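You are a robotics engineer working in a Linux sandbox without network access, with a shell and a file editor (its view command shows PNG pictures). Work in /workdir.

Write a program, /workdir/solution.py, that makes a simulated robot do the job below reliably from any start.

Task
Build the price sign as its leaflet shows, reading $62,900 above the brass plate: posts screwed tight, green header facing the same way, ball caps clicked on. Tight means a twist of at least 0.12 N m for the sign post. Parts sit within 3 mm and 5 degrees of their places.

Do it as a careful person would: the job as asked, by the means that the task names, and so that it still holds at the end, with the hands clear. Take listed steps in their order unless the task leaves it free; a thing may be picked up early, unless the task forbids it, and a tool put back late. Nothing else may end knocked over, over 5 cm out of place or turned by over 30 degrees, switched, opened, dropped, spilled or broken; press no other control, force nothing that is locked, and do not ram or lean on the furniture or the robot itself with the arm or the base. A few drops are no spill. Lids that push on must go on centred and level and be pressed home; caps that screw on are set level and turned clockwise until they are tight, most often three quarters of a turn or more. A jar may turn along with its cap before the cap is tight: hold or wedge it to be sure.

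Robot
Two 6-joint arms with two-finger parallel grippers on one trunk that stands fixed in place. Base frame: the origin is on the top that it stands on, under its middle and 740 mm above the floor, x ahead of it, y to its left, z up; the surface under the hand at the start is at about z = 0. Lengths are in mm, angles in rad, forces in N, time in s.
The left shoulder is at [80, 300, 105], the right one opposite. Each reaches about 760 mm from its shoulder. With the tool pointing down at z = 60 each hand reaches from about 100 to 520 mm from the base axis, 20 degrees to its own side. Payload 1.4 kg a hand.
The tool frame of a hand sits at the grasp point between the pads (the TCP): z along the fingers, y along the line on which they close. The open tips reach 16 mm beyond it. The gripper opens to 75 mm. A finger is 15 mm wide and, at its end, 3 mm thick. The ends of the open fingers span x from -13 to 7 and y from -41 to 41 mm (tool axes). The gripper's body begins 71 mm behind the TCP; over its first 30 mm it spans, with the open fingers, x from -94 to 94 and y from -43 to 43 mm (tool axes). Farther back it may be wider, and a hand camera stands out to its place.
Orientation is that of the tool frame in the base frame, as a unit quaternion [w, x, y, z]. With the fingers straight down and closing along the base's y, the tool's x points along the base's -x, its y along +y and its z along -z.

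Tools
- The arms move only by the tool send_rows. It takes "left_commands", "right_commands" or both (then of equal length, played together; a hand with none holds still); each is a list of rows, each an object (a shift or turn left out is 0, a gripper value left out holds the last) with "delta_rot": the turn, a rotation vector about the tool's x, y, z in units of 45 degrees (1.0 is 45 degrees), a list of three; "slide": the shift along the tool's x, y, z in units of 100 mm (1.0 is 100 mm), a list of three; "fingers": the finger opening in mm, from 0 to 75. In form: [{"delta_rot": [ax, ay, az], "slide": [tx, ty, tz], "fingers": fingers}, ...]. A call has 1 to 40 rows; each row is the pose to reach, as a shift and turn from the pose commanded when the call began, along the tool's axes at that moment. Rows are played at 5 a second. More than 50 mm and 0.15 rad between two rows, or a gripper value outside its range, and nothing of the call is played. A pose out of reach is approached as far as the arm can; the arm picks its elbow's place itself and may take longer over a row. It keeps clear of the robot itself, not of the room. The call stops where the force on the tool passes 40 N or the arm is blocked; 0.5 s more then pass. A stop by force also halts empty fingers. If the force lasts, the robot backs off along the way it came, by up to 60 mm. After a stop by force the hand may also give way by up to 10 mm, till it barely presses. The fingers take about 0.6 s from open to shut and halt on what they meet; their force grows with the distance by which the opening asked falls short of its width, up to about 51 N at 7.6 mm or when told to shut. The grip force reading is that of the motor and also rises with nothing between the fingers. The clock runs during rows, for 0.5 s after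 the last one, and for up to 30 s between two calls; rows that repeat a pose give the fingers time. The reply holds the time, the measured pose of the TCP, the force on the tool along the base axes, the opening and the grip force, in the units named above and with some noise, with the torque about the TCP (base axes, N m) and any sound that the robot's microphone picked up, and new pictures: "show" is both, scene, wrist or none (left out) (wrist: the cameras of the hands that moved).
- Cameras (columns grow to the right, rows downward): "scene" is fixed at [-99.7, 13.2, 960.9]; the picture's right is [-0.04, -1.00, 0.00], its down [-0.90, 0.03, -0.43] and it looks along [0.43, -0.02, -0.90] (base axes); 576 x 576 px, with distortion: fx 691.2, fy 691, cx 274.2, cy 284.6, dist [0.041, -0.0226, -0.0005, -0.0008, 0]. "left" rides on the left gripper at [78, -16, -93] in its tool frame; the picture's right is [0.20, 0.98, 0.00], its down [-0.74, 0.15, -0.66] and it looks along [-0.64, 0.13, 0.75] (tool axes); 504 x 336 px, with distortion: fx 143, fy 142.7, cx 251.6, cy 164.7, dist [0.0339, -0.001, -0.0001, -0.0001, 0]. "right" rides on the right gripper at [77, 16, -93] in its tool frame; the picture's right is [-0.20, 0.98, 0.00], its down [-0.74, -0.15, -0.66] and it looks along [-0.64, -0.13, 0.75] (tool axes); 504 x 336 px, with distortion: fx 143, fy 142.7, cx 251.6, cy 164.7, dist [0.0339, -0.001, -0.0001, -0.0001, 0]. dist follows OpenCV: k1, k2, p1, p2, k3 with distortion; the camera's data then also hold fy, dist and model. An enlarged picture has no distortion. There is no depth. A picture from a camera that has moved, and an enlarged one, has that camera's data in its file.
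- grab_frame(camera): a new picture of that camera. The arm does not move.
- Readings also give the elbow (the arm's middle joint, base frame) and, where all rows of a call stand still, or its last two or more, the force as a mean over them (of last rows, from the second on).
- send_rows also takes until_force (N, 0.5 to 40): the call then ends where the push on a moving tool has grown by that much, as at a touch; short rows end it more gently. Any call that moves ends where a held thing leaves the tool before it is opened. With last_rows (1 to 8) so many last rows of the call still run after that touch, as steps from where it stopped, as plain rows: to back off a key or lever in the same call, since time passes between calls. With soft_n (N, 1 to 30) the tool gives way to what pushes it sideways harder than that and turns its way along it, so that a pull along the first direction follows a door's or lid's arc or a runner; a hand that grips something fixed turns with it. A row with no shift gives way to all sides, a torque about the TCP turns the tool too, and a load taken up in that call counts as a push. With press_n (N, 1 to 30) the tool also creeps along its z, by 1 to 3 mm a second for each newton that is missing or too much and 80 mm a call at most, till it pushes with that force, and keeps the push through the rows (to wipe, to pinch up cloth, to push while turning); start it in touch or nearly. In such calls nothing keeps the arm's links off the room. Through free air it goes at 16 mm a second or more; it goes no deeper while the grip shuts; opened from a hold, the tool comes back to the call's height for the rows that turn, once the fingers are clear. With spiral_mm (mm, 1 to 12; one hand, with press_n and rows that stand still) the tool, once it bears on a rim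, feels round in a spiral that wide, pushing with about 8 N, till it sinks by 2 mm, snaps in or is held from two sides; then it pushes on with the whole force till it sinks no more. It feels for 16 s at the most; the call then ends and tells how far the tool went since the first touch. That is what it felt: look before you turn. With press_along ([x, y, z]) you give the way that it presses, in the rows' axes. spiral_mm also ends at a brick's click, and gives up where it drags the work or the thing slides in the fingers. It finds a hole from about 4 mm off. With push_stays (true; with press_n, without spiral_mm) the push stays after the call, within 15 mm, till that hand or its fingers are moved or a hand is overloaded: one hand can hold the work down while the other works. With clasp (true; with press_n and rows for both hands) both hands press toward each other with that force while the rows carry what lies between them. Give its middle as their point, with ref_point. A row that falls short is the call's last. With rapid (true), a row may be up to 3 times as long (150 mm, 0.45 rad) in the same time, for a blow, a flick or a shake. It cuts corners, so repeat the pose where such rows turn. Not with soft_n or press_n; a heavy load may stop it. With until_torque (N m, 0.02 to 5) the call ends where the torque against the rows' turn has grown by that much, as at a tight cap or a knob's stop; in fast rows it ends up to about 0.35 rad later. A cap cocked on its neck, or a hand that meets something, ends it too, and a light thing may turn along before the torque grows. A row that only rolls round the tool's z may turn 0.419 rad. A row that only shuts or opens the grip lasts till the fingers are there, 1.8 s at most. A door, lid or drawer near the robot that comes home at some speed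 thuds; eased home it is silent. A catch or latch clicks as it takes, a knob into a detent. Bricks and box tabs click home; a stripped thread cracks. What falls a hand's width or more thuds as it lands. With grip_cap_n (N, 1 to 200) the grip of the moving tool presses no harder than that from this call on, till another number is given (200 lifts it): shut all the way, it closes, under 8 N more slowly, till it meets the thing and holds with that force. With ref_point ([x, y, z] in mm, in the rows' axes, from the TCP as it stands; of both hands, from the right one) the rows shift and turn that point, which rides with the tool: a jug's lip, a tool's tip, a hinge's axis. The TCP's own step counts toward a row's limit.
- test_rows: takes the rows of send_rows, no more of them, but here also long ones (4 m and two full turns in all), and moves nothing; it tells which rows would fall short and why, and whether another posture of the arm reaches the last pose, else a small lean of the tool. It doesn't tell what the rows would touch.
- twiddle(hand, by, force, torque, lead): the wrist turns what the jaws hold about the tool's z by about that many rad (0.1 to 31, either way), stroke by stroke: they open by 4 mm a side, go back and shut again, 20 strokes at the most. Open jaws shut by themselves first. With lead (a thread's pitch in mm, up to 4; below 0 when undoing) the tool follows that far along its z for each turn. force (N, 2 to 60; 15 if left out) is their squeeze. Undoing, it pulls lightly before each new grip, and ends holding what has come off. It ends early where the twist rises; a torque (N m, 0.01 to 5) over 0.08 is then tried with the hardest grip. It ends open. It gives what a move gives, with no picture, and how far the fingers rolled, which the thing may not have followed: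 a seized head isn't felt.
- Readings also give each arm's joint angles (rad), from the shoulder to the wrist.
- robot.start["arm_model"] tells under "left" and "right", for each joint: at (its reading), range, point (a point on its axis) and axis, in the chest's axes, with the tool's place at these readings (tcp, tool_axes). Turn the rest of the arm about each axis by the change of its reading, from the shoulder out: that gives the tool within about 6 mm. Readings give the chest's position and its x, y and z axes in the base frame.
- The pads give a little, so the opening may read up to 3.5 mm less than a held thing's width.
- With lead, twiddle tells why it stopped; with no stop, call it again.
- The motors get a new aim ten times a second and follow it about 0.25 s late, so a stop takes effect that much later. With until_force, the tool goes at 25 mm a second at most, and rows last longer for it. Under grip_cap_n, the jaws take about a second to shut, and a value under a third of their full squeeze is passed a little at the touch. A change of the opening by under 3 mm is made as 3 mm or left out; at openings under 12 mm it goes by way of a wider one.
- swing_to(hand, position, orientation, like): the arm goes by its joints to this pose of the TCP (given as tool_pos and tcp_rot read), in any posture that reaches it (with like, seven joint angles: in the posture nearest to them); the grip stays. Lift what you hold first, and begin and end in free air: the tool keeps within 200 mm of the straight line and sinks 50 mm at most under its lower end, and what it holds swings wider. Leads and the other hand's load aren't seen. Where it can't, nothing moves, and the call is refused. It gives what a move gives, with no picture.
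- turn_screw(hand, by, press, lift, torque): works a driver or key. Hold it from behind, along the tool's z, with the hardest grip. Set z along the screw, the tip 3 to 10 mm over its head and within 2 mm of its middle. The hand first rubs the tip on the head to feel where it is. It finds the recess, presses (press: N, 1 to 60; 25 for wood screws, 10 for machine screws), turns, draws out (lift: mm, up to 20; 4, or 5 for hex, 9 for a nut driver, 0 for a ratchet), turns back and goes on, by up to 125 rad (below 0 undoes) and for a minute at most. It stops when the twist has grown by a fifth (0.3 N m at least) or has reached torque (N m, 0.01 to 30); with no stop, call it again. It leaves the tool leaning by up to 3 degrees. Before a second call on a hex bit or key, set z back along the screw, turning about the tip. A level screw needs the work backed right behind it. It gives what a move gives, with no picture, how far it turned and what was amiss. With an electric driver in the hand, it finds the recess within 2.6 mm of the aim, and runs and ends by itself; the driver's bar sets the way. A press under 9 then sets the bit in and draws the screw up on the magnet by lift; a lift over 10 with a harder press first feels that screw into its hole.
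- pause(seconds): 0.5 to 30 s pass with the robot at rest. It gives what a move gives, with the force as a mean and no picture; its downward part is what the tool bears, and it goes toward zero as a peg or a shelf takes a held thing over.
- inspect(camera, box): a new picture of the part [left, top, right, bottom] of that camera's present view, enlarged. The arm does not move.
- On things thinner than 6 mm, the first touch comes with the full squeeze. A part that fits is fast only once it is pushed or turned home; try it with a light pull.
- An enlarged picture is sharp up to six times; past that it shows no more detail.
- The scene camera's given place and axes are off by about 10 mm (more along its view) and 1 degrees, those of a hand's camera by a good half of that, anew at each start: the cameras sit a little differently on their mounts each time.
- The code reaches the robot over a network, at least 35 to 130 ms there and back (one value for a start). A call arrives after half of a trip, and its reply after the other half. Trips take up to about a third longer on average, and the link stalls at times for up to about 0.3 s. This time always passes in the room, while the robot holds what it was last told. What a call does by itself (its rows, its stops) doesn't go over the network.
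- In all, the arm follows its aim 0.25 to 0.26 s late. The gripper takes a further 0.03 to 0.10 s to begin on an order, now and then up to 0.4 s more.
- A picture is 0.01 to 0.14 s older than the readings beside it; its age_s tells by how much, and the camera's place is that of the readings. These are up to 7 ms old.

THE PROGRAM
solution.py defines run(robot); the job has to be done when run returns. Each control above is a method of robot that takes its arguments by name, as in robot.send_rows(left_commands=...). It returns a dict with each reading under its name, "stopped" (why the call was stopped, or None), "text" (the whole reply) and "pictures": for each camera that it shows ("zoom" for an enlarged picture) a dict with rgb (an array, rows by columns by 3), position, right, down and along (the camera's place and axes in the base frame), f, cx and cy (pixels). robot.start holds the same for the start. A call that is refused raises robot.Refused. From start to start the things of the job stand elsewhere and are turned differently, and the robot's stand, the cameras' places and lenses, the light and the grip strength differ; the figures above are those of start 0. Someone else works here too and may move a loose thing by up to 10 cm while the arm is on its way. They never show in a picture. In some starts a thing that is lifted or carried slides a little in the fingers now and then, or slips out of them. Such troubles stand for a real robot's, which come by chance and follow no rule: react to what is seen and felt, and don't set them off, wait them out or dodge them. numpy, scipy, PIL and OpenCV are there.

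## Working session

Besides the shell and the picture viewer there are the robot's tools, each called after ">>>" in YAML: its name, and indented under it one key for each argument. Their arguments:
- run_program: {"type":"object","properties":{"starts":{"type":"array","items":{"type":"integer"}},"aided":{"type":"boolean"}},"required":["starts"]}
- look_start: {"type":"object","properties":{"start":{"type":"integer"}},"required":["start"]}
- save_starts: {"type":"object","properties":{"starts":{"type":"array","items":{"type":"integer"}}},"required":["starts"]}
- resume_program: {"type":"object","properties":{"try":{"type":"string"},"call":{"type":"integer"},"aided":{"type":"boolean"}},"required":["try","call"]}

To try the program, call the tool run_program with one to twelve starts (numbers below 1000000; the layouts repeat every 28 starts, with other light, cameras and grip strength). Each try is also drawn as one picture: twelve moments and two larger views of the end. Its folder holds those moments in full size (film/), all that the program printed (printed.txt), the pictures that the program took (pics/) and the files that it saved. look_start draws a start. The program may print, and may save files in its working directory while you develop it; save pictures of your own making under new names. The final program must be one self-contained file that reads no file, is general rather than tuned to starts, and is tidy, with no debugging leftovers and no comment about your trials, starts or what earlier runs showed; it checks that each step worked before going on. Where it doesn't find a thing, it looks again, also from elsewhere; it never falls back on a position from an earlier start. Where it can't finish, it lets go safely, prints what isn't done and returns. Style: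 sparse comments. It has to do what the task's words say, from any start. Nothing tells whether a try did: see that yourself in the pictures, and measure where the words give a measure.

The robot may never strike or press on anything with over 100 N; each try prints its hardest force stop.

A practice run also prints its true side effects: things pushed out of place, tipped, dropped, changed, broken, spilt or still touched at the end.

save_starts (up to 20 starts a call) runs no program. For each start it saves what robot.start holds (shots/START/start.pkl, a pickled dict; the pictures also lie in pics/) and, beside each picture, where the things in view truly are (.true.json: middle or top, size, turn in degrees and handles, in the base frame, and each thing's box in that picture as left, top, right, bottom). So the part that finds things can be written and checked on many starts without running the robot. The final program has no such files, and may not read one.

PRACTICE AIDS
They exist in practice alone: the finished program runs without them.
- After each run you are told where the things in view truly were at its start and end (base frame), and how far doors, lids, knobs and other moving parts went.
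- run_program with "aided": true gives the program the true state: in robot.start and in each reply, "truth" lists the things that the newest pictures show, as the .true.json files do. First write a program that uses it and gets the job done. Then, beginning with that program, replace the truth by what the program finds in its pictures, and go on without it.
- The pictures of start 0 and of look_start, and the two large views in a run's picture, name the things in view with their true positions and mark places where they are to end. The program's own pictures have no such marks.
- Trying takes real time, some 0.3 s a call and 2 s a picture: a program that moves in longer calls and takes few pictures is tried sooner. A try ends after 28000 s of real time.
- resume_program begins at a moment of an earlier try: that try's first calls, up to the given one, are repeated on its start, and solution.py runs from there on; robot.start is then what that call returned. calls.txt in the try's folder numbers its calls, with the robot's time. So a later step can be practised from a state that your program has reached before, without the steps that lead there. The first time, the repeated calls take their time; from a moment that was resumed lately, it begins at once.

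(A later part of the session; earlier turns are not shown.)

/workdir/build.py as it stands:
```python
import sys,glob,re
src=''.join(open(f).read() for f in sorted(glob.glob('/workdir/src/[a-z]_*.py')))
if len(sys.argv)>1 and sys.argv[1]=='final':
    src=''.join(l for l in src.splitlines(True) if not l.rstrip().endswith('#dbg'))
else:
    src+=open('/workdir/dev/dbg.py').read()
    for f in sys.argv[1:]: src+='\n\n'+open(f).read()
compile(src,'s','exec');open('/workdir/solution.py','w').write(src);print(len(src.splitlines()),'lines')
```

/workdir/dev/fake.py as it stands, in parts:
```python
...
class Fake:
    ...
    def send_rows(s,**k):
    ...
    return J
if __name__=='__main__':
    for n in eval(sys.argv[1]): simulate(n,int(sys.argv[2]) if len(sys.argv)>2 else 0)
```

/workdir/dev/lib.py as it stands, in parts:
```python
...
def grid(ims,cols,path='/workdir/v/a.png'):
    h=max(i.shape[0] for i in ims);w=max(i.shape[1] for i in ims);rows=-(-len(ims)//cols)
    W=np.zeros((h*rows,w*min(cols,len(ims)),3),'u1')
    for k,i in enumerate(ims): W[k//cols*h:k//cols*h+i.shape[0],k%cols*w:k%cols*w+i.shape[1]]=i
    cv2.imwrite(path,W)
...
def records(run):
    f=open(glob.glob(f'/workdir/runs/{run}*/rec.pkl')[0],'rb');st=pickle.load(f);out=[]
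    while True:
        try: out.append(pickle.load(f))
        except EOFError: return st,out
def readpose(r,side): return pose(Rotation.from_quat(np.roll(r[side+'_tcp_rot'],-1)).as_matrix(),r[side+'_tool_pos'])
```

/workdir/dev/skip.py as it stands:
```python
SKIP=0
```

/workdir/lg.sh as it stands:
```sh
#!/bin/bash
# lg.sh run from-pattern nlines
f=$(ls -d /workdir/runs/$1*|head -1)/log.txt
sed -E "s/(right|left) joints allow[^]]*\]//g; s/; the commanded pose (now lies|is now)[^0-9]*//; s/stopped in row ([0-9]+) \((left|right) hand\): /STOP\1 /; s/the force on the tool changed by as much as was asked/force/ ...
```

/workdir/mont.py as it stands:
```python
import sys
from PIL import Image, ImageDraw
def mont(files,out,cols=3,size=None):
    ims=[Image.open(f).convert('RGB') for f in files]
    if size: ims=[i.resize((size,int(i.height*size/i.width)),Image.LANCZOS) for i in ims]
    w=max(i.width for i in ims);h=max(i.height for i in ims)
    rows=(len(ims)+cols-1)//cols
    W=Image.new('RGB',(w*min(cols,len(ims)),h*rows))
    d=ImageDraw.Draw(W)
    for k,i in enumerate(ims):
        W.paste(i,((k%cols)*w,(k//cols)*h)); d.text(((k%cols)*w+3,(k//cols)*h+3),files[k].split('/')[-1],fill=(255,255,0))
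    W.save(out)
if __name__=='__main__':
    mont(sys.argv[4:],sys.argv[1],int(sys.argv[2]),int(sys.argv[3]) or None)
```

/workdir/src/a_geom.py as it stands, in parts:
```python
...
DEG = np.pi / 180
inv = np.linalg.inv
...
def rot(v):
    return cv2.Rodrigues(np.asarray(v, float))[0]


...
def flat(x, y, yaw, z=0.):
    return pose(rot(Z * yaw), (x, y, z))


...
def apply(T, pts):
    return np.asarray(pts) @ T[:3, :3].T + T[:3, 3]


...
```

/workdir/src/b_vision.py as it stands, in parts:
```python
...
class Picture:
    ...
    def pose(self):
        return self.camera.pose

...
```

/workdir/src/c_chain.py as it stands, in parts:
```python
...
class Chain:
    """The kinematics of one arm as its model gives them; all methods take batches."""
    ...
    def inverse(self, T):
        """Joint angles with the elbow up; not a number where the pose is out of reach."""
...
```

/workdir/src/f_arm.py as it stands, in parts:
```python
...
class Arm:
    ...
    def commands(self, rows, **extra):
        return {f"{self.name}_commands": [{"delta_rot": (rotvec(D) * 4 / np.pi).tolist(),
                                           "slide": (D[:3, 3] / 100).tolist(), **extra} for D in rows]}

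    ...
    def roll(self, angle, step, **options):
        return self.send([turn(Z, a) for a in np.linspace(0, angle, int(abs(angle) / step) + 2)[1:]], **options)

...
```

View /workdir/v/a.png

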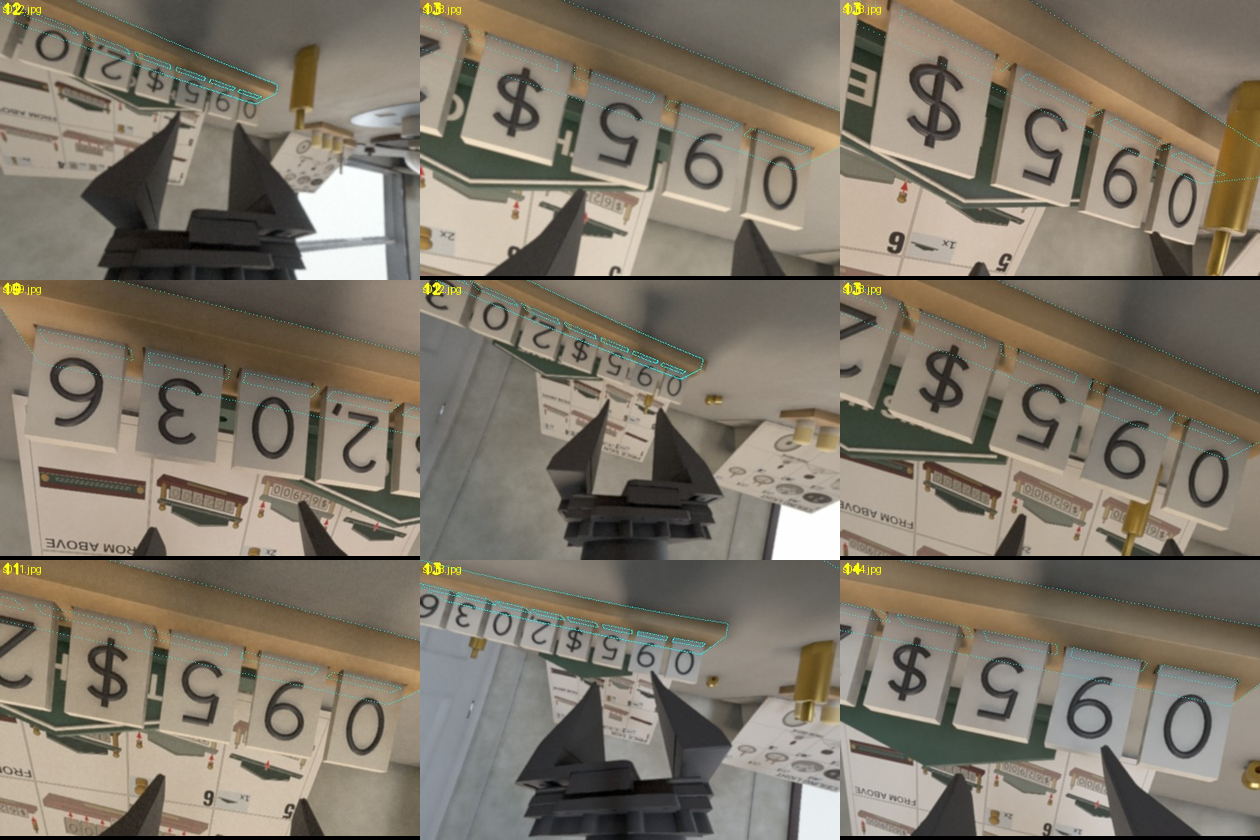

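```bash
cd /workdir; cat dev/replay.py; for s in 5 10 24 12; do echo "== $s"; ./lg.sh 016_start$s "STEP" 3000 | grep -E "STEP|PUT|STROKE|SPIN|TROUBLE|LOOSE|DROP|BARR|left \[|went since" | sed -E "s/.*went since the first touch: (\[[^]]*\])(.{0,14}).*/~\1\2/; s/  left /L/; s/PUT (\w+) (\w+).*/PUT \2/; s/  +/ /g" | uniq | tr '\n' ' ' | sed 's/STEP/\n/g' | cut -c1-620; done
```

```text
exec(open('/workdir/dev/lib.py').read())
class Replay:
    """Feeds recorded replies to the program, in order."""
    class Refused(Exception): pass
    def __init__(s,run):
        s.start,s.rec=records(run);s.i=0
    def __getattr__(s,name):
        def call(**kw):
            n,k,r=s.rec[s.i];s.i+=1
            assert n==name,(s.i,n,name)
            return r
        return call
== 5

 tile 1 0 PUT left L[ 0.2 -0.79 -1.09] L[-0.52 -1.15 -0.75] 
 tile 2 0 PUT right L[ 0.25 -0.16 11.87] ~[1.0, -1.0, 0.4] L[ 2.19 -2.33 11.38] L[ 0.92 -1.82 11.98] ~[1.5, -0.9, 0.5] L[ 3.42 -3.63 11.56] L[ 2.88 -2.76 12.25] ~[0.6, -0.3, 0.1] L[ 4.78 -4.49 10.92] TROUBLE the tile would not go into its place 
 tile 2 1 PUT right  LOOSENED rack L[ 1.45 -0.31 -0.01] L[ 0.23 -0.38 0.36] PUT left L[-1.86 1.44 12.22] ~[1.1, -1.0, -13.6] STOP5 it sank L[-1.1 -1.48 -1.72] L[-1.35 -2.25 -1.65] 
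 tile 3 0 PUT right L[-1.62 -0.29 10.17] ~[1.2, -0.8, 0.3] L[ 1.6 -2.81 9.55] L[ 0.5 -2.23 11.94] ~[1.1, -1.0, 0.5] L[ 2.97 -4.82 11.47] L[ 0.67 -1.15 12.87] ~[0.9, -1.0, 0.5] L[ 2.54 -2.96 12.7 ] TROUBLE the tile would not go into its place 
 tile 3 1 PUT right  LOOSENED rack L[ 0.15 -1.3 5.15] ~[0.4, -0.3, -0.4] L[ 2.01 -3.94 3.37] L[ 0.42 -3.84 4.63] PUT left L[0.13 0.51 0.6 ] L[-0.82 -0.42 0.75] 
 tile 4 0 PUT left L[ 0.52 -0.42 0.02]  LOOSENED tile L[-0.11 -1.05 1.57] 
 tile 5 0 PUT right  LOOSENED tile L[-0.09 -1.08 14.77] ~[1.7, -1.0, -0.4] L[ 3.17 -2.73 13.79]  LOOSENED plinth L[ 3.76 -0.7 15.92] ~[-0.1, 0.1, 0.2] L[ 2.72 0.17 15.09] L[-0.07 -0.24 1.65] L[-0.06 0.39 1.81] 
 tile 6 0 PUT left L[ 0.37 0.85 14.78] ~[-0.1, -0.2, 0.0] L[-0.37 -0.47 -1.69] L[-0.23 -0.01 -0.96] 
 left post 0 PUT left L[-1.37 0.31 12.87] ~[-0.1, 0.0, -0.1] L[-0.84 1.04 12. ] L[ 0.33 0.16 13.37] ~[0.1, 0.3, 0.0] L[ 0.32 -0.17 12.98] L[-0.59 0.36 14.18] ~[0.3, -0.1, 0.0] L[ 0.37 0.32 13.43] TROUBLE the post would not go into its place 
 left post 1  LOOSENED rack PUT left L[ 0.31 -0.14 0.51]  LOOSENED post L[ 0.44 -0.05 0.81] PUT left L[-0.44 -0.57 12.26] ~[0.2, 0.0, -0.1] L[ 0.24 -0.43 11.38] L[-0.72 -0.76 12.71] ~[0.1, 0.1, 0.0] L[-0.7 -1.27 12.19] L[ 0.52 -0.04 13.23] ~[0.0, -0.1, 0.0] L[ 0.7 -0.13 12.41] TROUBLE the post would not go into its place 
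 left post 2 PUT left  LOOSENED post L[0.11 0.41 1.23] L[0.44 0.62 1.03] PUT left L[-0.13 -0.6 11.88] ~[0.1, 0.0, -0.1] L[ 0.4 -0.46 11.18] L[-0.46 -0.64 12.9 ] ~[0.1, 0.0, -0.1] L[ 0.44 -0.59 12.12] L[-0.99 0.21 13.13] ~[0.2, 0.0, -0.1] L[-0.45 0.09 12.42] TROUBLE the post would not go into its place 
 left post 3 PUT left  LOOSENED post L[-0.25 0.4 4.65] L[-0.43 1.18 3.48] L[-0.05 1.42 3.57] PUT left L[ 0.13 -0.87 13.11] ~[-0.1, 0.0, 0.0] L[ 0.07 -0.78 12.64] L[ 0.13 0.68 13.24] ~[-1.7, 1.1, -9.0] STOP5 it sank L[-1.48 1.86 4.41]  SPIN -2.02  LOOSENED post  LOOSENED plinth L[4.21 1.08 6.2 ]  STROKE -0.5 False [-0.02 0.02 4.45]  SPIN -3.39  STROKE -0.49 False [-0.01 0. 2.96]  SPIN -3.29  STROKE -0.49 False [ 0. -0.01 1.97]  SPIN -3.28  STROKE -0.49 False [ 0.01 -0.01 1.07]  SPIN -3.29  STROKE -0.43 True [ 0.01 -0.02 0.3 ] 
 right post 0 TROUBLE the part was not found 
 right post 1 TROUBLE the part was not found 
 right post 2 TROUBLE the part was not found 
 right post 3 TROUBLE the part was not found 
== 10

 tile 1 0 PUT left L[-0.05 -0.24 -1.8 ] L[-0.21 -0.9 -1.29] 
 tile 2 0 PUT right  LOOSENED tile L[-0.04 -0.13 0.75] L[-0.2 -0.03 0.68] 
 tile 3 0 PUT right  LOOSENED plinth L[ 0.57 0.32 -0.76] L[ 0.29 0.22 -0.57] 
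 tile 4 0 PUT left L[ 0.12 -0.76 -1.1 ] L[ 0.11 -2.3 -1.28] 
 tile 5 0 PUT right L[0.64 0.37 0.72] L[0.39 0.64 0.56] 
 tile 6 0 PUT left L[-0.01 -0.46 -1.02] L[ 0.18 -1.4 -0.86] 
 left post 0  LOOSENED post PUT right L[-0. -0.42 3.6 ] L[-0.29 -0.93 3.01] L[-0.23 -0.45 2.84]  LOOSENED post PUT left L[ 0.38 -0.31 12.64] ~[0.0, -0.1, -0.1] L[ 0.44 -0.69 12.08] L[ 0.21 -0.18 12.7 ] ~[0.0, -0.2, 0.0] L[ 0.17 -0.36 12.34] L[-0.98 0.26 13.25] ~[0.0, 0.1, 0.0] L[-0.29 0.75 12.66] TROUBLE the post would not go into its place 
 left post 1 PUT left  LOOSENED post L[-0.95 -0.03 6.57] L[-1.41 0.27 5.96] L[-1.01 0.93 7.16] L[-0.9 1.02 6.16] L[-0.12 0.64 7.42] L[0.27 0.94 6.93] TROUBLE the post would not go into its place 
 left post 2 PUT left  LOOSENED post L[-1.15 0.42 1.12] L[-0.91 0.19 1.01] PUT left L[-0.05 0.65 14.18] ~[-0.2, 0.1, 0.0] L[-0.11 0.56 13.92] L[-0.88 2.07 4.98]  SPIN -1.89  LOOSENED post L[1.06 0.6 5.22]  STROKE -0.49 False [-0. 0.01 2.91]  SPIN -3.41  STROKE -0.48 False [0.01 0.01 2.37]  SPIN -3.21  STROKE -0.49 False [0.02 0.02 1.36]  SPIN -3.2  STROKE -0.48 False [0.03 0.02 1.02]  SPIN -3.19  STROKE -0.14 True [0.03 0.01 0.33] 
 right post 0  LOOSENED post PUT left L[-0.33 0.47 4.7 ] L[-0.12 0.6 3.77] L[-0.04 -0. 4.09] L[-0.7 -0. 3.21] L[-1.06 -1.45 3.36] PUT right L[-1.23 -1.63 6.1 ]  SPIN 1.94 L[-0.82 0.16 5.18]  STROKE 0.5 False [ 0.02 -0.02 3.64]  SPIN 3.37  STROKE 0.48 False [ 0.03 -0.03 3.06]  SPIN 3.28  STROKE 0.49 False [ 0.04 -0.02 2.56]  SPIN 3.27  STROKE 0.49 False [ 0.05 -0.02 1.75]  SPIN 3.37  STROKE 0.19 True [ 0.05 -0.02 2.27] 
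 header 0 PUT left L[-0.27 0.41 -0.41] L[-0.86 -1.05 0.19] PUT left  LOOSENED header L[ 0.41 -0.15 22.08] ~[1.3, 0.3, -17.1] STOP5 it sank L[ 0.97 -1.37 2.79] L[ 0.3 -3.01 3.14] 
 left cap 0  LOOSENED cap PUT left  LOOSENED cap L[ 0.66 -2.9 13.45] ~[2.7, 0.5, -3.4] heard: snap S L[ 5.39 -4.75 0.86]  LOOSENED cap L[ 2.65 -2.03 1.99] 
 right cap 0 PUT right L[ 0.62 1.87 11.56] ~[0.0, 0.6, -2.4] heard: snap S L[1.71 2.98 0.45] L[ 0.06 2.04 -0.79] 
== 24

 tile 1 0 PUT right  LOOSENED tile L[-0.39 0.03 3.01] L[ 0.09 -0.11 3.12] PUT right L[ 0.01 1.02 -0.67] L[ 0.45 0.51 -0.82] 
 tile 2 0 PUT right L[-0.01 -0.16 -1.08] L[-0.01 -0.25 -1.17] 
 tile 3 0 PUT right L[-0.27 -1.12 -0.43] L[ 0.08 -0.93 -0.39] 
 tile 4 0 PUT right  LOOSENED tile  LOOSENED rack L[-0.23 0.54 0.22] L[ 0.04 -0.11 0.09] PUT right L[ 0.09 0.45 -1. ] L[-0.05 0.03 -1.13] 
 tile 5 0 PUT right  LOOSENED tile L[-0.24 0.51 2.2 ] L[-0.19 0.08 1.83] PUT right L[ 0.28 -0.47 -0.52] L[ 0.04 -0.52 -0.61] 
 tile 6 0 PUT right L[-0.49 0.68 0.96] L[-0.02 0.51 0.99] 
 left post 0 PUT right L[-1.63 -0.47 13.51] ~[0.0, 0.3, 0.0] L[-1.69 0.25 13.13] L[-0.1 -0.55 12.99] ~[0.1, 0.1, -0.1] L[ 0.03 -0.13 12.51] L[-1. -0.14 12.95] ~[0.1, 0.0, 0.0] L[-0.87 -0.33 12.57] TROUBLE the post would not go into its place 
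 left post 1  LOOSENED rack PUT right L[-0.6 0.28 0.46] L[-0.53 0.41 0.79]  LOOSENED post PUT right L[ 0.67 0.41 13.64] ~[0.1, 0.2, 0.0] L[ 0.4 1.42 13.26] L[-0.66 -0.49 12.96] ~[0.8, -1.4, -8.3] STOP5 it sank L[ 0.3 -2.03 4.62]  SPIN 0.14 L[-1.71 -2.01 4.53]  STROKE 0.35 False [-0.01 0.04 4.5 ]  SPIN 1.5  STROKE 0.01 False [-0. 0.04 4.04]  SPIN 0.0  STROKE 0.0 False [0. 0.04 3.69]  SPIN 0.0  STROKE 0.0 False [0.01 0.05 3.48]  SPIN 0.0  STROKE 0.02 False [0.02 0.05 3.89]  SPIN 0.0  STROKE 0.01 False [0.02 0.05 3.91]  SPIN 0.0 TROUBLE the right arm fell short 
 left post 2  STROKE 0.35 False [0.06 0.04 4.11]  SPIN 1.51  STROKE 0.0 False [0.07 0.04 3.5 ]  SPIN 0.0  STROKE 0.0 False [0.08 0.04 3.32]  SPIN 0.0  STROKE 0.0 False [0.09 0.04 3.44]  SPIN 0.0  STROKE 0.0 False [0.1 0.04 3.65]  SPIN 0.0  STROKE 0.0 False [0.11 0.04 3.52]  SPIN 0.0  STROKE 0.01 False [0.12 0.05 3.68]  SPIN 0.0  STROKE 0.01 False [0.13 0.05 3.69]  SPIN 0.0  STROKE 0.03 False [0.14 0.05 3.54]  SPIN 0.0  STROKE -0.01 False [0.15 0.05 3.43]  SPIN 0.0  STROKE 0.02 False [0.16 0.05 3.45]  SPIN 0.0 TROUBLE the right arm fell short 
 left post 3  STROKE 0.35 False [0.03 0.03 3.73]  SPIN 1.47  STROKE 0.02 False [0.03 0.04 2.98]  SPIN 0.0  STROKE 0.0 False [0.04 0.05 3.1 ]  SPIN 0.0  STROKE 0.0 False [0.05 0.05 2.97]  SPIN 0.0  STROKE 0.0 False [0.06 0.06 2.77]  SPIN 0.0  STROKE 0.0 False [0.07 0.07 2.97]  SPIN 0.0  STROKE 0.0 False [0.08 0.07 2.75]  SPIN 0.0  STROKE -0.0 False [0.09 0.08 2.62]  SPIN 0.0  STROKE 0.0 False [0.09 0.08 2.78]  SPIN 0.0  STROKE 0.0 False [0.1 0.09 2.78]  SPIN 0.0  STROKE 0.0 False [0.11 0.09 2.8 ]  SPIN 0.0  STROKE 0.0 False [0.12 0.09 2.81]  SPIN 0.0  STROKE 0.01 False [0.13 0.1 2.91]  SPIN 0.0  STROKE 0.02 False 
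== 12

 tile 1 0 PUT left  LOOSENED tile L[-0.43 0.93 2.96] L[-0.07 1.47 2.81]  LOOSENED tile PUT right L[-0.31 1.78 -0.11] L[-0.54 1.09 -0.1 ] 
 tile 2 0 PUT right L[-0.57 -0.87 11.54] ~[1.0, 1.3, -13.8] STOP5 it sank L[ 0. 0.67 -2.39] L[-0.22 0.52 -2.33] 
 tile 3 0 TROUBLE the part was not found 
 tile 3 1 TROUBLE the part was not found 
 tile 3 2 TROUBLE the part was not found 
 tile 3 3 TROUBLE the part was not found 
```

```bash
cd /workdir; cat > dev/tr.py <<'E'
exec(open('/workdir/dev/lib.py').read())
import re
run=sys.argv[1];s,R=records(run);a,b=int(sys.argv[2]),int(sys.argv[3]);name=sys.argv[4]
pl=None
for i,(n,k,r) in enumerate(R[:b]):
    if not isinstance(r,dict): continue
    tr=r.get('truth') or []
    for t in tr:
        if t['name']=='sign plinth': pl=t
    if i+1<a: continue
    P=flat(*pl['centre'][:2],pl['yaw']*DEG)
    out=[(apply(inv(P),t['centre']).round(1),t['size'],round(t['yaw']-pl['yaw'])) for t in tr if name in t['name'] and abs(apply(inv(P),t['centre'])[1])<30]
    if out: print(i+1,n,pl['centre'][:2],pl['yaw'],*out[-1:])
E
python3 -c "
exec(open('dev/lib.py').read())
s,R=records('016_start10');print(s['truth'][0]);print([t for t in s['truth'] if 'post' in t['name']][0])"; ./lg.sh 016_start10 "PUT post left" 60 | grep -vE "err" | cut -c1-170 | head -40; grep -n -A45 "PUT post left" runs/016_start10/log.txt | grep -E "snap|#" | cut -c1-30 | head -24 | tr '\n' ' '
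```

```text
{'name': 'sign plinth', 'centre': [251.0, 39.0, 19.0], 'size': [360.0, 72.0, 38.0], 'yaw': -90.0, 'tilt': 0, 'foot_top_z': [0.0, 38.0]}
{'name': 'sign post', 'centre': [362.0, 253.0, 47.0], 'size': [22.0, 21.0, 93.0], 'yaw': -121.0, 'tilt': 0, 'foot_top_z': [0.0, 93.0]}
PUT post left [245.6 203.5  26.8]
  left 24 rows {'show': 'wrist'} at [245.8 204.3 121.4] F [ 1.1 -0.9  0.7] M [ 0.04  0.02 -0.01] gap 19.7 None 320.9
  saw {'post': 0.86, 'plinth': 0.5, 'rack': 0.86}
  saw {'post': 0.86, 'plinth': 0.57, 'rack': 0.83}
  left 1 rows {} at [246.4 203.2 119.3] F [ 0.2 -1.3  0.2] M [0.   0.01 0.01] gap 19.7 None 322.0
  saw {'post': 0.79, 'plinth': 0.5, 'rack': 0.76}
  saw {'post': 0.79, 'plinth': 0.55, 'rack': 0.78}
  left 2 rows {} at [247.  203.4 110.3] F [ 1.6 -0.3  0.1] M [0.04 0.03 0.02] gap 19.7 None 323.5
  saw {'post': 0.76, 'plinth': 0.77, 'rack': 0.76}
  left 2 rows {} at [248.  203.1 106.6] F [-0.9 -0.9 -0.5] M [ 0.02  0.02 -0.01] gap 19.7 None 324.7
  saw {'post': 0.73, 'plinth': 0.79, 'rack': 0.77}
   #232 send_rows  STOP3 force
  left 7 rows {'until_force': 6} at [247.7 203.1 104.1] F [-0.6  0.4 -0.5] M [ 0.    0.02 -0.01] gap 19.7 STOP3 force326.3
  left [ 0.38 -0.31 12.64]
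   #233 send_rows  the left tool went since the first touch: [0.0, -0.1, -0.1]
  left 5 rows {'press_n': 10, , 'spiral_mm': 4} at [247.8 202.7 103.5] F [ 2.  -0.2 10.5] M [0.04 0.01 0.02] gap 19.7 None 343.6
  left [ 0.44 -0.69 12.08]
  left [ 0.44 -0.69 12.08]
  left 2 rows {} at [250.7 201.5 109.6] F [-1.   0.5 -2. ] M [-0.02  0.01 -0.02] gap 19.7 None 344.6
  saw {'post': 0.69, 'plinth': 0.65, 'rack': 0.88}
  saw {'post': 0.69, 'plinth': 0.75, 'rack': 0.88}
  left 2 rows {} at [250.  202.4 110.3] F [ 0.5 -0.5 -1.3] M [ 0.03 -0.05  0.01] gap 19.7 None 346.1
  saw {'post': 0.74, 'plinth': 0.72, 'rack': 0.89}
  left 2 rows {} at [248.5 203.4 106.7] F [-0.1 -0.8  0.4] M [-0.01  0.    0.02] gap 19.7 None 347.4
  saw {'post': 0.83, 'plinth': 0.8, 'rack': 0.87}
   #240 send_rows  STOP3 force
  left 7 rows {'until_force': 6} at [248.2 203.  103.9] F [-1.9  0.8 -1.4] M [ 0.   -0.02 -0.01] gap 19.7 STOP3 force348.9
  left [ 0.21 -0.18 12.7 ]
   #241 send_rows  the left tool went since the first touch: [0.0, -0.2, 0.0]
  left 5 rows {'press_n': 10, , 'spiral_mm': 4} at [248.1 202.8 103.5] F [-1.6  1.2  5. ] M [ 0.01 -0.02 -0.05] gap 19.7 None 366.1
  left [ 0.17 -0.36 12.34]
  left [ 0.17 -0.36 12.34]
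  left 2 rows {} at [250.5 202.  109.3] F [-1.5  0.  -1.2] M [ 0.   -0.02 -0.02] gap 19.7 None 367.1
  saw {'post': 0.71, 'plinth': 0.48, 'rack': 0.85}
  saw {'post': 0.71, 'plinth': 0.5, 'rack': 0.85}
  left 2 rows {} at [248.4 202.5 109.2] F [ 2.9 -0.3  0.4] M [-0.03  0.01 -0.03] gap 19.7 None 368.5
  saw {'post': 0.78, 'plinth': 0.85, 'rack': 0.8}
  left 2 rows {} at [247.7 203.3 106.2] F [ 0.8 -0.3  0.4] M [0.02 0.03 0.02] gap 19.7 None 369.9
  saw {'post': 0.83, 'plinth': 0.79, 'rack': 0.82}
   #248 send_rows  STOP3 force
689-   #225 send_rows left joi 692-  snap 94 left 694-  snap 95 left 695-   #226 send_rows left joi 699-  snap 96 left 701-  snap 97 left 702-   #228 send_rows left joi 706-  snap 98 left 707-   #230 send_rows left joi 711-  snap 99 left 712-   #232 send_rows left joi 715-   #233 send_rows left joi 719-   #234 send_rows left joi 723-  snap 100 left 725-  snap 101 left 726-   #236 send_rows left joi 730-  snap 102 left 731-   #238 send_rows left joi 802-   #262 send_rows left joi 804-   #263 send_rows left joi 807-  snap 117 left 808-   #264 send_rows left joi 813-  snap 118 left 815-  snap 119 left 
```

```bash
cd /workdir; cat > dev/tr.py <<'E'
exec(open('/workdir/dev/lib.py').read())
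run=sys.argv[1];s,R=records(run);a,b=int(sys.argv[2]),int(sys.argv[3]);name=sys.argv[4]
pl=[t for t in s['truth'] if t['name']=='sign plinth'][0]
for i,(n,k,r) in enumerate(R[:b]):
    if not isinstance(r,dict) or not r.get('pictures'): continue
    tr=r.get('truth') or []
    for t in tr:
        if t['name']=='sign plinth': pl=t
    if i+1<a: continue
    P=flat(*pl['centre'][:2],pl['yaw']*DEG)
    out=[(apply(inv(P),t['centre']).round(1).tolist(),t['size'],round(t['yaw']-pl['yaw']),t['tilt'],t['foot_top_z']) for t in tr if name in t['name'] and abs(apply(inv(P),t['centre'])[1])<30]
    if out: print(i+1,pl['centre'][:2],pl['yaw'],*out[-1:])
E
python3 dev/tr.py 016_start10 215 250 post; cd runs/016_start10; python3 ../../mont.py ../../v/a.png 3 420 s092.jpg s095.jpg s097.jpg s099.jpg s102.jpg s103.jpg
```

```text
225 [251.0, 39.0] -90.0 ([-161.0, -2.0, 104.0], [22.0, 21.0, 93.0], 162, 1, [58.0, 151.0])
227 [251.0, 39.0] -90.0 ([-161.0, -1.0, 101.0], [22.0, 21.0, 93.0], 162, 0, [54.0, 147.0])
229 [251.0, 39.0] -90.0 ([-161.0, 0.0, 91.0], [22.0, 21.0, 93.0], 162, 1, [45.0, 138.0])
231 [251.0, 39.0] -90.0 ([-160.0, 1.0, 88.0], [22.0, 21.0, 93.0], 162, 1, [41.0, 134.0])
235 [251.0, 39.0] -90.0 ([-158.0, 4.0, 90.0], [22.0, 21.0, 93.0], 162, 1, [43.0, 137.0])
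237 [251.0, 39.0] -90.0 ([-159.0, 3.0, 90.0], [22.0, 21.0, 93.0], 162, 1, [44.0, 137.0])
239 [251.0, 39.0] -90.0 ([-161.0, 1.0, 87.0], [22.0, 21.0, 93.0], 162, 1, [41.0, 134.0])
243 [251.0, 39.0] -90.0 ([-159.0, 4.0, 90.0], [22.0, 21.0, 93.0], 162, 1, [43.0, 136.0])
245 [251.0, 39.0] -90.0 ([-160.0, 1.0, 90.0], [22.0, 21.0, 93.0], 162, 1, [43.0, 136.0])
247 [251.0, 39.0] -90.0 ([-161.0, 0.0, 87.0], [22.0, 21.0, 93.0], 162, 1, [40.0, 133.0])
```

View /workdir/v/a.png

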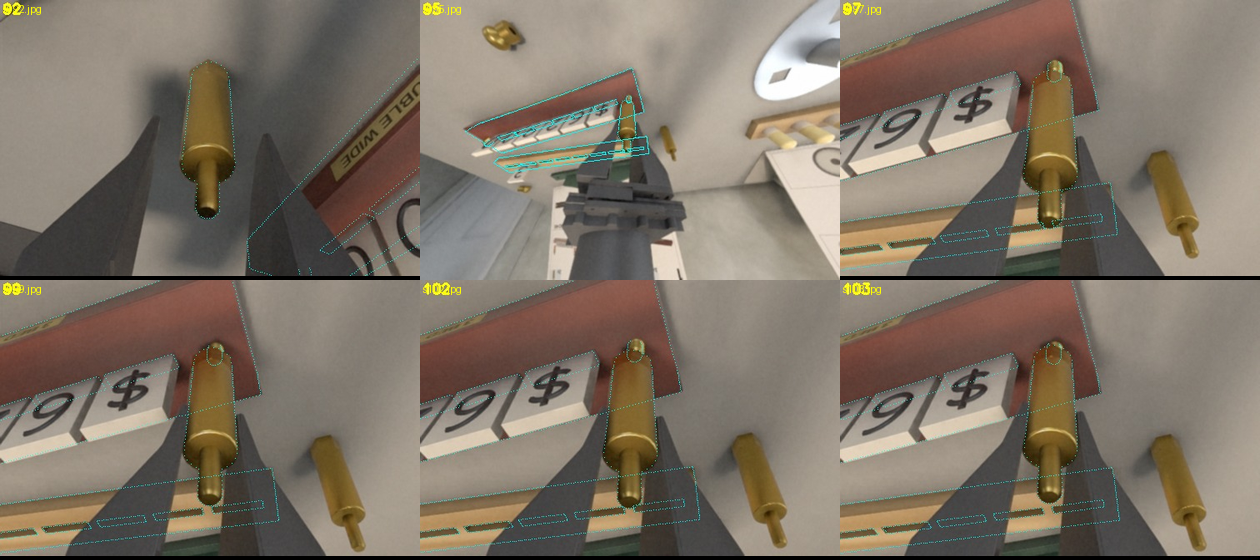

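```bash
cd /workdir; grep -A32 -m2 "PUT tile right" runs/016_start5/log.txt | sed -E "s/(right|left) joints allow[^]]*\]//g; s/'press_along': \[[^]]*\]//" | grep -E "snap|went|saw|press" | cut -c1-200 | head -14; python3 dev/tr.py 016_start5 50 85 six; echo; ./lg.sh 016_start24 "SPIN" 16 2 | cut -c1-250
```

```text
  saw {'tile': 0.97, 'plinth': 0.8, 'rack': 0.94}
  snap 32 right
  saw {'tile': 0.8, 'plinth': 0.75, 'rack': 0.64}
  snap 33 right
  saw {'tile': 0.91, 'plinth': 0.72, 'rack': 0.66}
  snap 34 right
  saw {'tile': 0.9, 'plinth': 0.73, 'rack': 0.64}
  snap 35 right
   #83 send_rows  the right tool went since the first touch: [1.0, -1.0, 0.4]
  right 5 rows {'press_n': 10, , 'spiral_mm': 4} at [272.9  60.7  84. ] F [0.3 3.1 9.3] M [-0.16  0.07 -0.03] gap 8.2 None 140.3
  saw {'tile': 0.75, 'rack': 0.71, 'plinth': 0.98}
  snap 52 right
  saw {'tile': 0.82, 'rack': 0.33, 'plinth': 0.59}
  saw {'tile': 0.82, 'plinth': 0.61}
74 [277.0, -9.0] -92.0 ([-69.2, -25.4, 70.0], [42.0, 9.0, 66.0], 1, 1, [37.0, 104.0])
77 [277.0, -9.0] -92.0 ([-72.1, 0.5, 75.0], [42.0, 9.0, 66.0], 0, 0, [42.0, 108.0])
79 [277.0, -9.0] -92.0 ([-69.0, -1.4, 68.0], [42.0, 9.0, 66.0], 0, 1, [34.0, 101.0])
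81 [277.0, -9.0] -92.0 ([-68.0, -0.4, 64.0], [42.0, 9.0, 66.0], 0, 1, [31.0, 98.0])
85 [277.0, -9.0] -92.0 ([-64.1, 1.8, 64.0], [42.0, 9.0, 66.0], -1, 1, [31.0, 98.0])

  SPIN 1.5
  right 3 rows {} at [ 159.9 -246.    96.4] F [2.4 0.  3.6] M [-0.16  0.29  0.14] gap 32.2 None 554.0
  right 1 rows {} at [ 160.  -246.    96.4] F [ 2.1 -0.6  2.4] M [-0.13  0.26  0.14] gap 32.2 None 554.8
  saw {'post': 0.54, 'plinth': 1.0}
  right 2 rows {} at [ 160.3 -245.8   96.6] F [ 0.7  0.  -0.6] M [0.01 0.06 0.1 ] gap 32.2 None 556.0
  err [ 1.78 -0.76 -0.16] [-0.57 -0.02  0.07]
  right 3 rows {'grip_cap_n': 200} at [ 159.3 -245.6   96.6] F [ 1.5  1.6 -0.3] M [-0.1   0.03  0.01] gap 20.0 None 557.4
   #374 send_rows right hand out of reach, approached as far as the arm can: row 2 (row 2: the arm would meet the robot's body; short by 0.0 mm and 0.07 rad) 
  right 13 rows {'until_torque': 0.2} at [ 159.2 -245.1   96.6] F [ 1.1 -0.2  1.2] M [-0.06  0.01  0.  ] gap 20.0 None 558.4
  STROKE 0.01 False [-0.    0.04  4.04]
  right 3 rows {'grip_cap_n': 12} at [ 159.4 -245.6   96.7] F [ 0.7  1.2 -0.1] M [-0.09  0.02 -0.01] gap 20.4 None 559.6
  right 1 rows {'until_torque': 0.1} at [ 159.4 -245.6   96.7] F [0.7 1.2 1. ] M [-0.08  0.04  0.01] gap 20.4 None 560.4
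  SPIN 0.0
  right 3 rows {} at [ 160.2 -245.3   96.7] F [ 1.3 -1.5  0.5] M [-0.01  0.19  0.13] gap 32.2 None 561.8
  right 1 rows {} at [ 160.2 -245.3   96.7] F [ 1.  -1.1  1.7] M [-0.04  0.2   0.16] gap 32.2 None 562.6
  saw {'post': 0.53, 'plinth': 1.0}
```

```bash
cd /workdir; python3 -c "
exec(open('dev/lib.py').read())
s,R=records('016_start24')
for i in (360,366,372,373): print([ (k,v) for k,v in R[i][2].items() if 'allow' in k], R[i][2].get('right_joint angles'))
s,R=records('016_start5');r=R[82][2];print(r['text'][-600:], R[81][2]['clock'])
"; cd runs/016_start5; python3 ../../mont.py ../../v/a.png 3 420 s029.jpg s030.jpg s031.jpg s033.jpg s035.jpg s036.jpg
```

```text
[("right joints allow a turn about the tool's z of", [1.396, -0.524])] [0.332, -0.468, 0.0, 2.299, 1.311, 1.559, 0.405]
[("right joints allow a turn about the tool's z of", [1.571, -0.698])] [0.309, -0.483, 0.0, 2.304, 1.312, 1.562, 0.478]
[("right joints allow a turn about the tool's z of", [0.0, -2.269])] [0.136, -0.754, 0.0, 2.412, 1.48, 1.564, 1.993]
[("right joints allow a turn about the tool's z of", [0.0, -4.712])] [0.14, -0.754, 0.0, 2.412, 1.482, 1.562, 2.002]
eft_elbow: [33.8, 231.0, 352.0]
right_tool_pos: [278.0, 65.6, 88.1]
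right_tcp_rot: [0.107, -0.668, 0.729, 0.107]
right_wrist_force: [0.3, 3.1, 9.3]
right_mean force: [-0.14, 0.11, 9.19]
right_moment: [-0.16, 0.07, -0.03]
right_finger_gap: 8.2
right_grip_force: 53.0
right_joint angles: [1.021, 0.506, 0.0, 1.325, 1.044, 1.426, -0.443]
right_elbow: [136.9, -174.1, 335.8]
right joints allow a turn about the tool's z of: [2.618, -1.571]
the right tool went since the first touch: [1.0, -1.0, 0.4]
chest position: [0.0, 0.1, 104.9]
chest axes: [[1.0, 0.0, 0.0001], [0.0, 1.0, 0.0], [-0.0001, 0.0, 1.0]] 123.1
```

View /workdir/v/a.png

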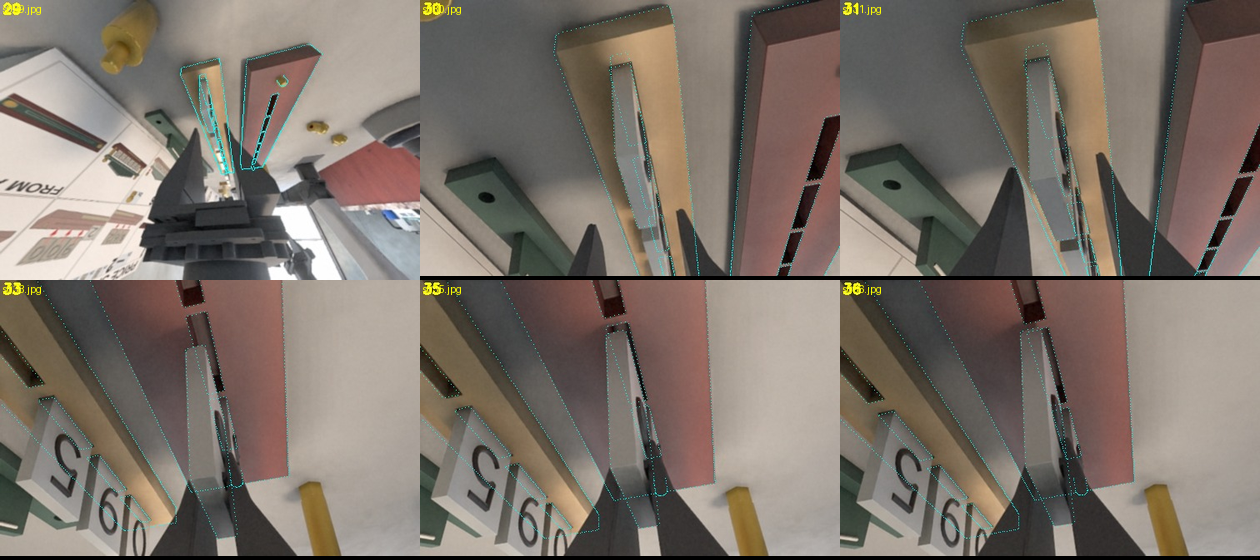

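```bash
cd /workdir; python3 -c "
exec(open('dev/lib.py').read())
s,R=records('016_start10')
ims=[]
for call,sn in ((231,99),(227,97)):
    raw=R[call-1][2]['pictures']['zoom']['rgb'][...,::-1];ov=cv2.imread(f'runs/016_start10/s{sn:03d}.jpg')
    ims+=[cv2.resize((255*(im[40:190,190:320]/255.)**g).astype('u1'),None,fx=3,fy=3,interpolation=cv2.INTER_CUBIC) for im,g in ((raw,.7),(ov,1))]
grid(ims[:3],3)
"
```

```text
(no output)
```

View /workdir/v/a.png

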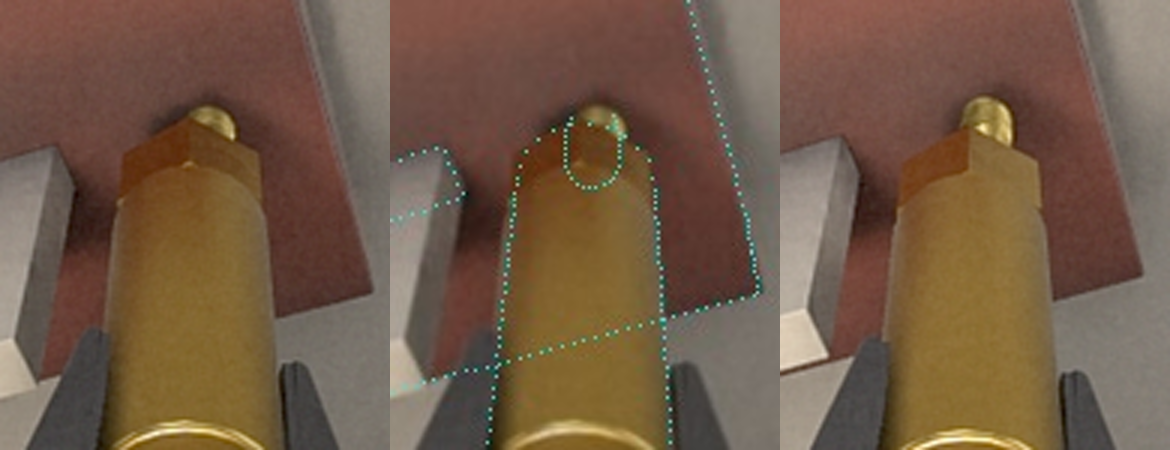

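```bash
cd /workdir; cat > dev/q6.py <<'E'
def run(robot):
    side = SIDE
    st = {"r": robot.start}
    def P():
        r = st["r"]; return pose(Rotation.from_quat(np.roll(r[side + "_tcp_rot"], -1)).as_matrix(), r[side + "_tool_pos"])
    def send(shifts, **k):
        R = P()[:3, :3]
        if "press_n" in k: k["press_along"] = (-R[2]).tolist()
        st["r"] = robot.send_rows(**{side + "_commands": [{"slide": (R.T @ np.array(s, float) / 100).tolist()} for s in shifts]}, **k)
        return st["r"]
    def spiral(w, f=10):
        t, p = st["r"]["clock"], P()[:3, 3]
        r = send([0 * Z] * 5, press_n=f, spiral_mm=w)
        return r["clock"] - t, P()[:3, 3] - p, (r["stopped"] or "")[28:50]
    top = P()[2, 3]
    for w in (8, 12, 6, 10):
        res = spiral(w); print("first", w, res)
        if P()[2, 3] < top - 3: break
    hole = P()[:3, 3].copy()
    for w in (6, 9, 12):
        out = []
        for k in range(8):
            off = rot(Z * (k * 135 + w * 7) * DEG) @ X * (2 if k % 2 else 3.5)
            send([Z * (top + 6 - P()[2, 3]) * t for t in (.3, .6, 1, 1)])
            for _ in range(2):
                d = np.r_[(hole + off)[:2], top + 4] - P()[:3, 3]
                send([d, d])
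            send([-Z * s for s in (2.5, 5, 7.5, 10)], until_force=6)
            got = (P()[:3, 3] - hole)[:2]
            if P()[2, 3] < top - 3:
                out.append(f"{got.round(1)} direct"); continue
            t, d, why = spiral(w)
            ok = P()[2, 3] < top - 3
            out.append(f"{got.round(1)} {'OK' if ok else 'no'} {t:.0f}s {d.round(1)}")
            if ok: hole = P()[:3, 3].copy()
        print(w, *out, sep="\n   ")
E
echo 'SIDE="left"' > dev/skip.py; python3 build.py dev/q6.py dev/skip.py
```

```text
1882 lines
```

>>> resume_program:
  try: "016_start10"
  call: 232

```text
start 10: the program ran to its end; ended at 828 s after 119 calls; force stops 0; side effects: sign post2 is still touched; picture: runs/017_start10/film.png
truly, at the start (base frame, mm): sign plinth middle [251.0, 39.0, 19.0], turned -90.0 degrees; zero tile middle [394.0, 174.0, 38.0], turned -97.0 degrees; nine tile middle [388.0, 123.0, 38.0], turned -97.0 degrees; dollar tile middle [375.0, 20.0, 38.0], turned -97.0 degrees; two tile middle [369.0, -32.0, 38.0], turned -97.0 degrees; zero tile middle [363.0, -84.0, 38.0], turned -97.0 degrees; six tile middle [350.0, -187.0, 38.0], turned -97.0 degrees; sign header middle [459.0, 40.0, 40.0], turned 89.0 degrees; sign post middle [362.0, 253.0, 47.0], turned -121.0 degrees; sign post middle [301.0, -310.0, 47.0], turned -58.0 degrees; ball cap middle [127.0, 63.0, 12.0], turned 92.0 degrees; ball cap middle [483.0, -292.0, 12.0], turned -117.0 degrees; light bulb middle [420.0, 462.0, 38.0], turned -90.0 degrees; three tile middle [356.0, -135.0, 38.0], turned -97.0 degrees; light bulb middle [420.0, 510.0, 38.0], turned -90.0 degrees; five tile middle [382.0, 71.0, 38.0], turned -97.0 degrees
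truly, at the end (base frame, mm): sign plinth middle [251.0, 39.0, 19.0], turned -91.0 degrees; zero tile middle [250.0, -79.0, 45.0], turned -91.0 degrees; nine tile middle [250.0, 16.0, 45.0], turned -91.0 degrees; dollar tile middle [252.0, 157.0, 45.0], turned -91.0 degrees; two tile middle [251.0, 62.0, 45.0], turned -91.0 degrees; zero tile middle [250.0, -32.0, 45.0], turned -91.0 degrees; six tile middle [251.0, 109.0, 45.0], turned -91.0 degrees; sign header middle [459.0, 40.0, 40.0], turned 89.0 degrees; sign post middle [362.0, 253.0, 47.0], turned -121.0 degrees; sign post middle [253.0, 200.0, 82.0], turned 70.0 degrees; ball cap middle [127.0, 63.0, 12.0], turned 92.0 degrees; ball cap middle [483.0, -292.0, 12.0], turned -117.0 degrees; five tile middle [382.0, 71.0, 38.0], turned -97.0 degrees; tile rack middle [373.0, -6.0, 8.0], turned -97.0 degrees; reflector middle [285.0, 485.0, 20.0], turned -90.0 degrees; light bulb middle [420.0, 462.0, 38.0], turned -90.0 degrees
first 8 (17.30000000000001, array([-2.5,  5.3,  0. ]), '')
first 12 (10.799999999999955, array([ 1.2, -3.7, -8.6]), ': it sank and bears ag')
6
   [1.3 2.4] no 17s [-4.4 -3.3 -0.5]
   [-3.2  1.1] no 17s [-1.8  5.8  0. ]
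   [ 2.9 -1.9] no 17s [-4.6 -3.  -0.9]
   [-1.2  2.2] no 17s [-4.6 -3.8 -0.4]
   [-4.1 -2.4] no 17s [-4.  -4.  -1.1]
   [ 1.9 -0.8] direct
   [-4.1  4. ] no 17s [-4.7 -3.4 -0.4]
   [-0.3 -1.1] no 17s [-2.2  5.   0.2]
9
   [0.5 4.5] no 17s [-4.  -4.2 -0.2]
   [-2.5  0.4] no 17s [-4.7 -3.8 -0.8]
   [ 2.6 -0.6] OK 18s [-1.8  0.6 -8.2]
   [-1.1  2.6] no 17s [-4.5 -3.6 -0.5]
   [-1.8 -2.7] no 17s [-4.6 -3.7 -0.6]
   [1.2 1.3] OK 12s [-0.7 -2.4 -8.8]
   [-5.2  2.4] no 17s [-2.5  5.8 -0.2]
   [ 0.1 -2.3] no 17s [-4.2 -3.3 -0.9]
12
   [-0.9  3.3] no 17s [-2.6  5.7 -0.5]
   [-1.8 -0.8] no 17s [-4.5 -3.3 -0.8]
   [1.6 0.4] direct
   [-2.4  2.6] no 17s [-4.8 -3.7 -0.6]
   [-0.6 -2.6] no 17s [-4.5 -3.8 -0.8]
   [0.9 2.8] no 17s [-3.1  4.4 -0.2]
   [-3.6 -0.1] no 17s [-4.2 -2.6 -0.5]
   [ 0.7 -0.3] direct
```

```bash
cd /workdir; cat > dev/t27.py <<'E'
exec(open('/workdir/dev/lib.py').read())
import matplotlib; matplotlib.use('Agg'); import matplotlib.pyplot as plt
def series(run,side):
    s,R=records(run);ch=Chain(s,side);out=[];prev=s;C=readpose(s,side);seg=0
    for n,k,r in R:
        if n!='send_rows' or not isinstance(r,dict): continue
        rows=k.get(side+'_commands')
        if rows:
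            Ds=[pose(rot(np.array(x['delta_rot'])*np.pi/4),np.array(x['slide'])*100) for x in rows]
            path=ch.inverse(np.array([C]+[C@D for D in Ds]));C=C@Ds[-1]
            q=ch.inverse(readpose(r,side))
            bad=bool(r['stopped']) or 'press_n' in k or 'out of reach' in r['text']
            if bad: C=readpose(r,side);seg+=1
            out.append(dict(path=path,q=q,bad=bad,seg=seg,k=k))
    return ch,out
if __name__=='__main__':
    fig,ax=plt.subplots(2,6,figsize=(14,5))
    for a,(run,side) in zip(ax,(('016_start5','right'),('016_start10','left'))):
        ch,o=series(run,side)
        d=np.array([np.r_[b['path'][-1]-b['path'][0],b['q']-p['q']] for p,b in zip(o,o[1:]) if not b['bad'] and not p['bad']])
        for j in range(6):
            m=np.abs(d[:,j])<0.04;a[j].plot(d[m,j]*1e3,(d[m,6+j]-d[m,j])*1e3,'.',ms=3);a[j].grid();a[j].set_ylim(-15,15)
    plt.tight_layout();plt.savefig('/workdir/v/a.png',dpi=80)
E
python3 dev/t27.py 2>&1 | tail -3
```

```text
    import matplotlib; matplotlib.use('Agg'); import matplotlib.pyplot as plt
    ^^^^^^^^^^^^^^^^^
ModuleNotFoundError: No module named 'matplotlib'
```

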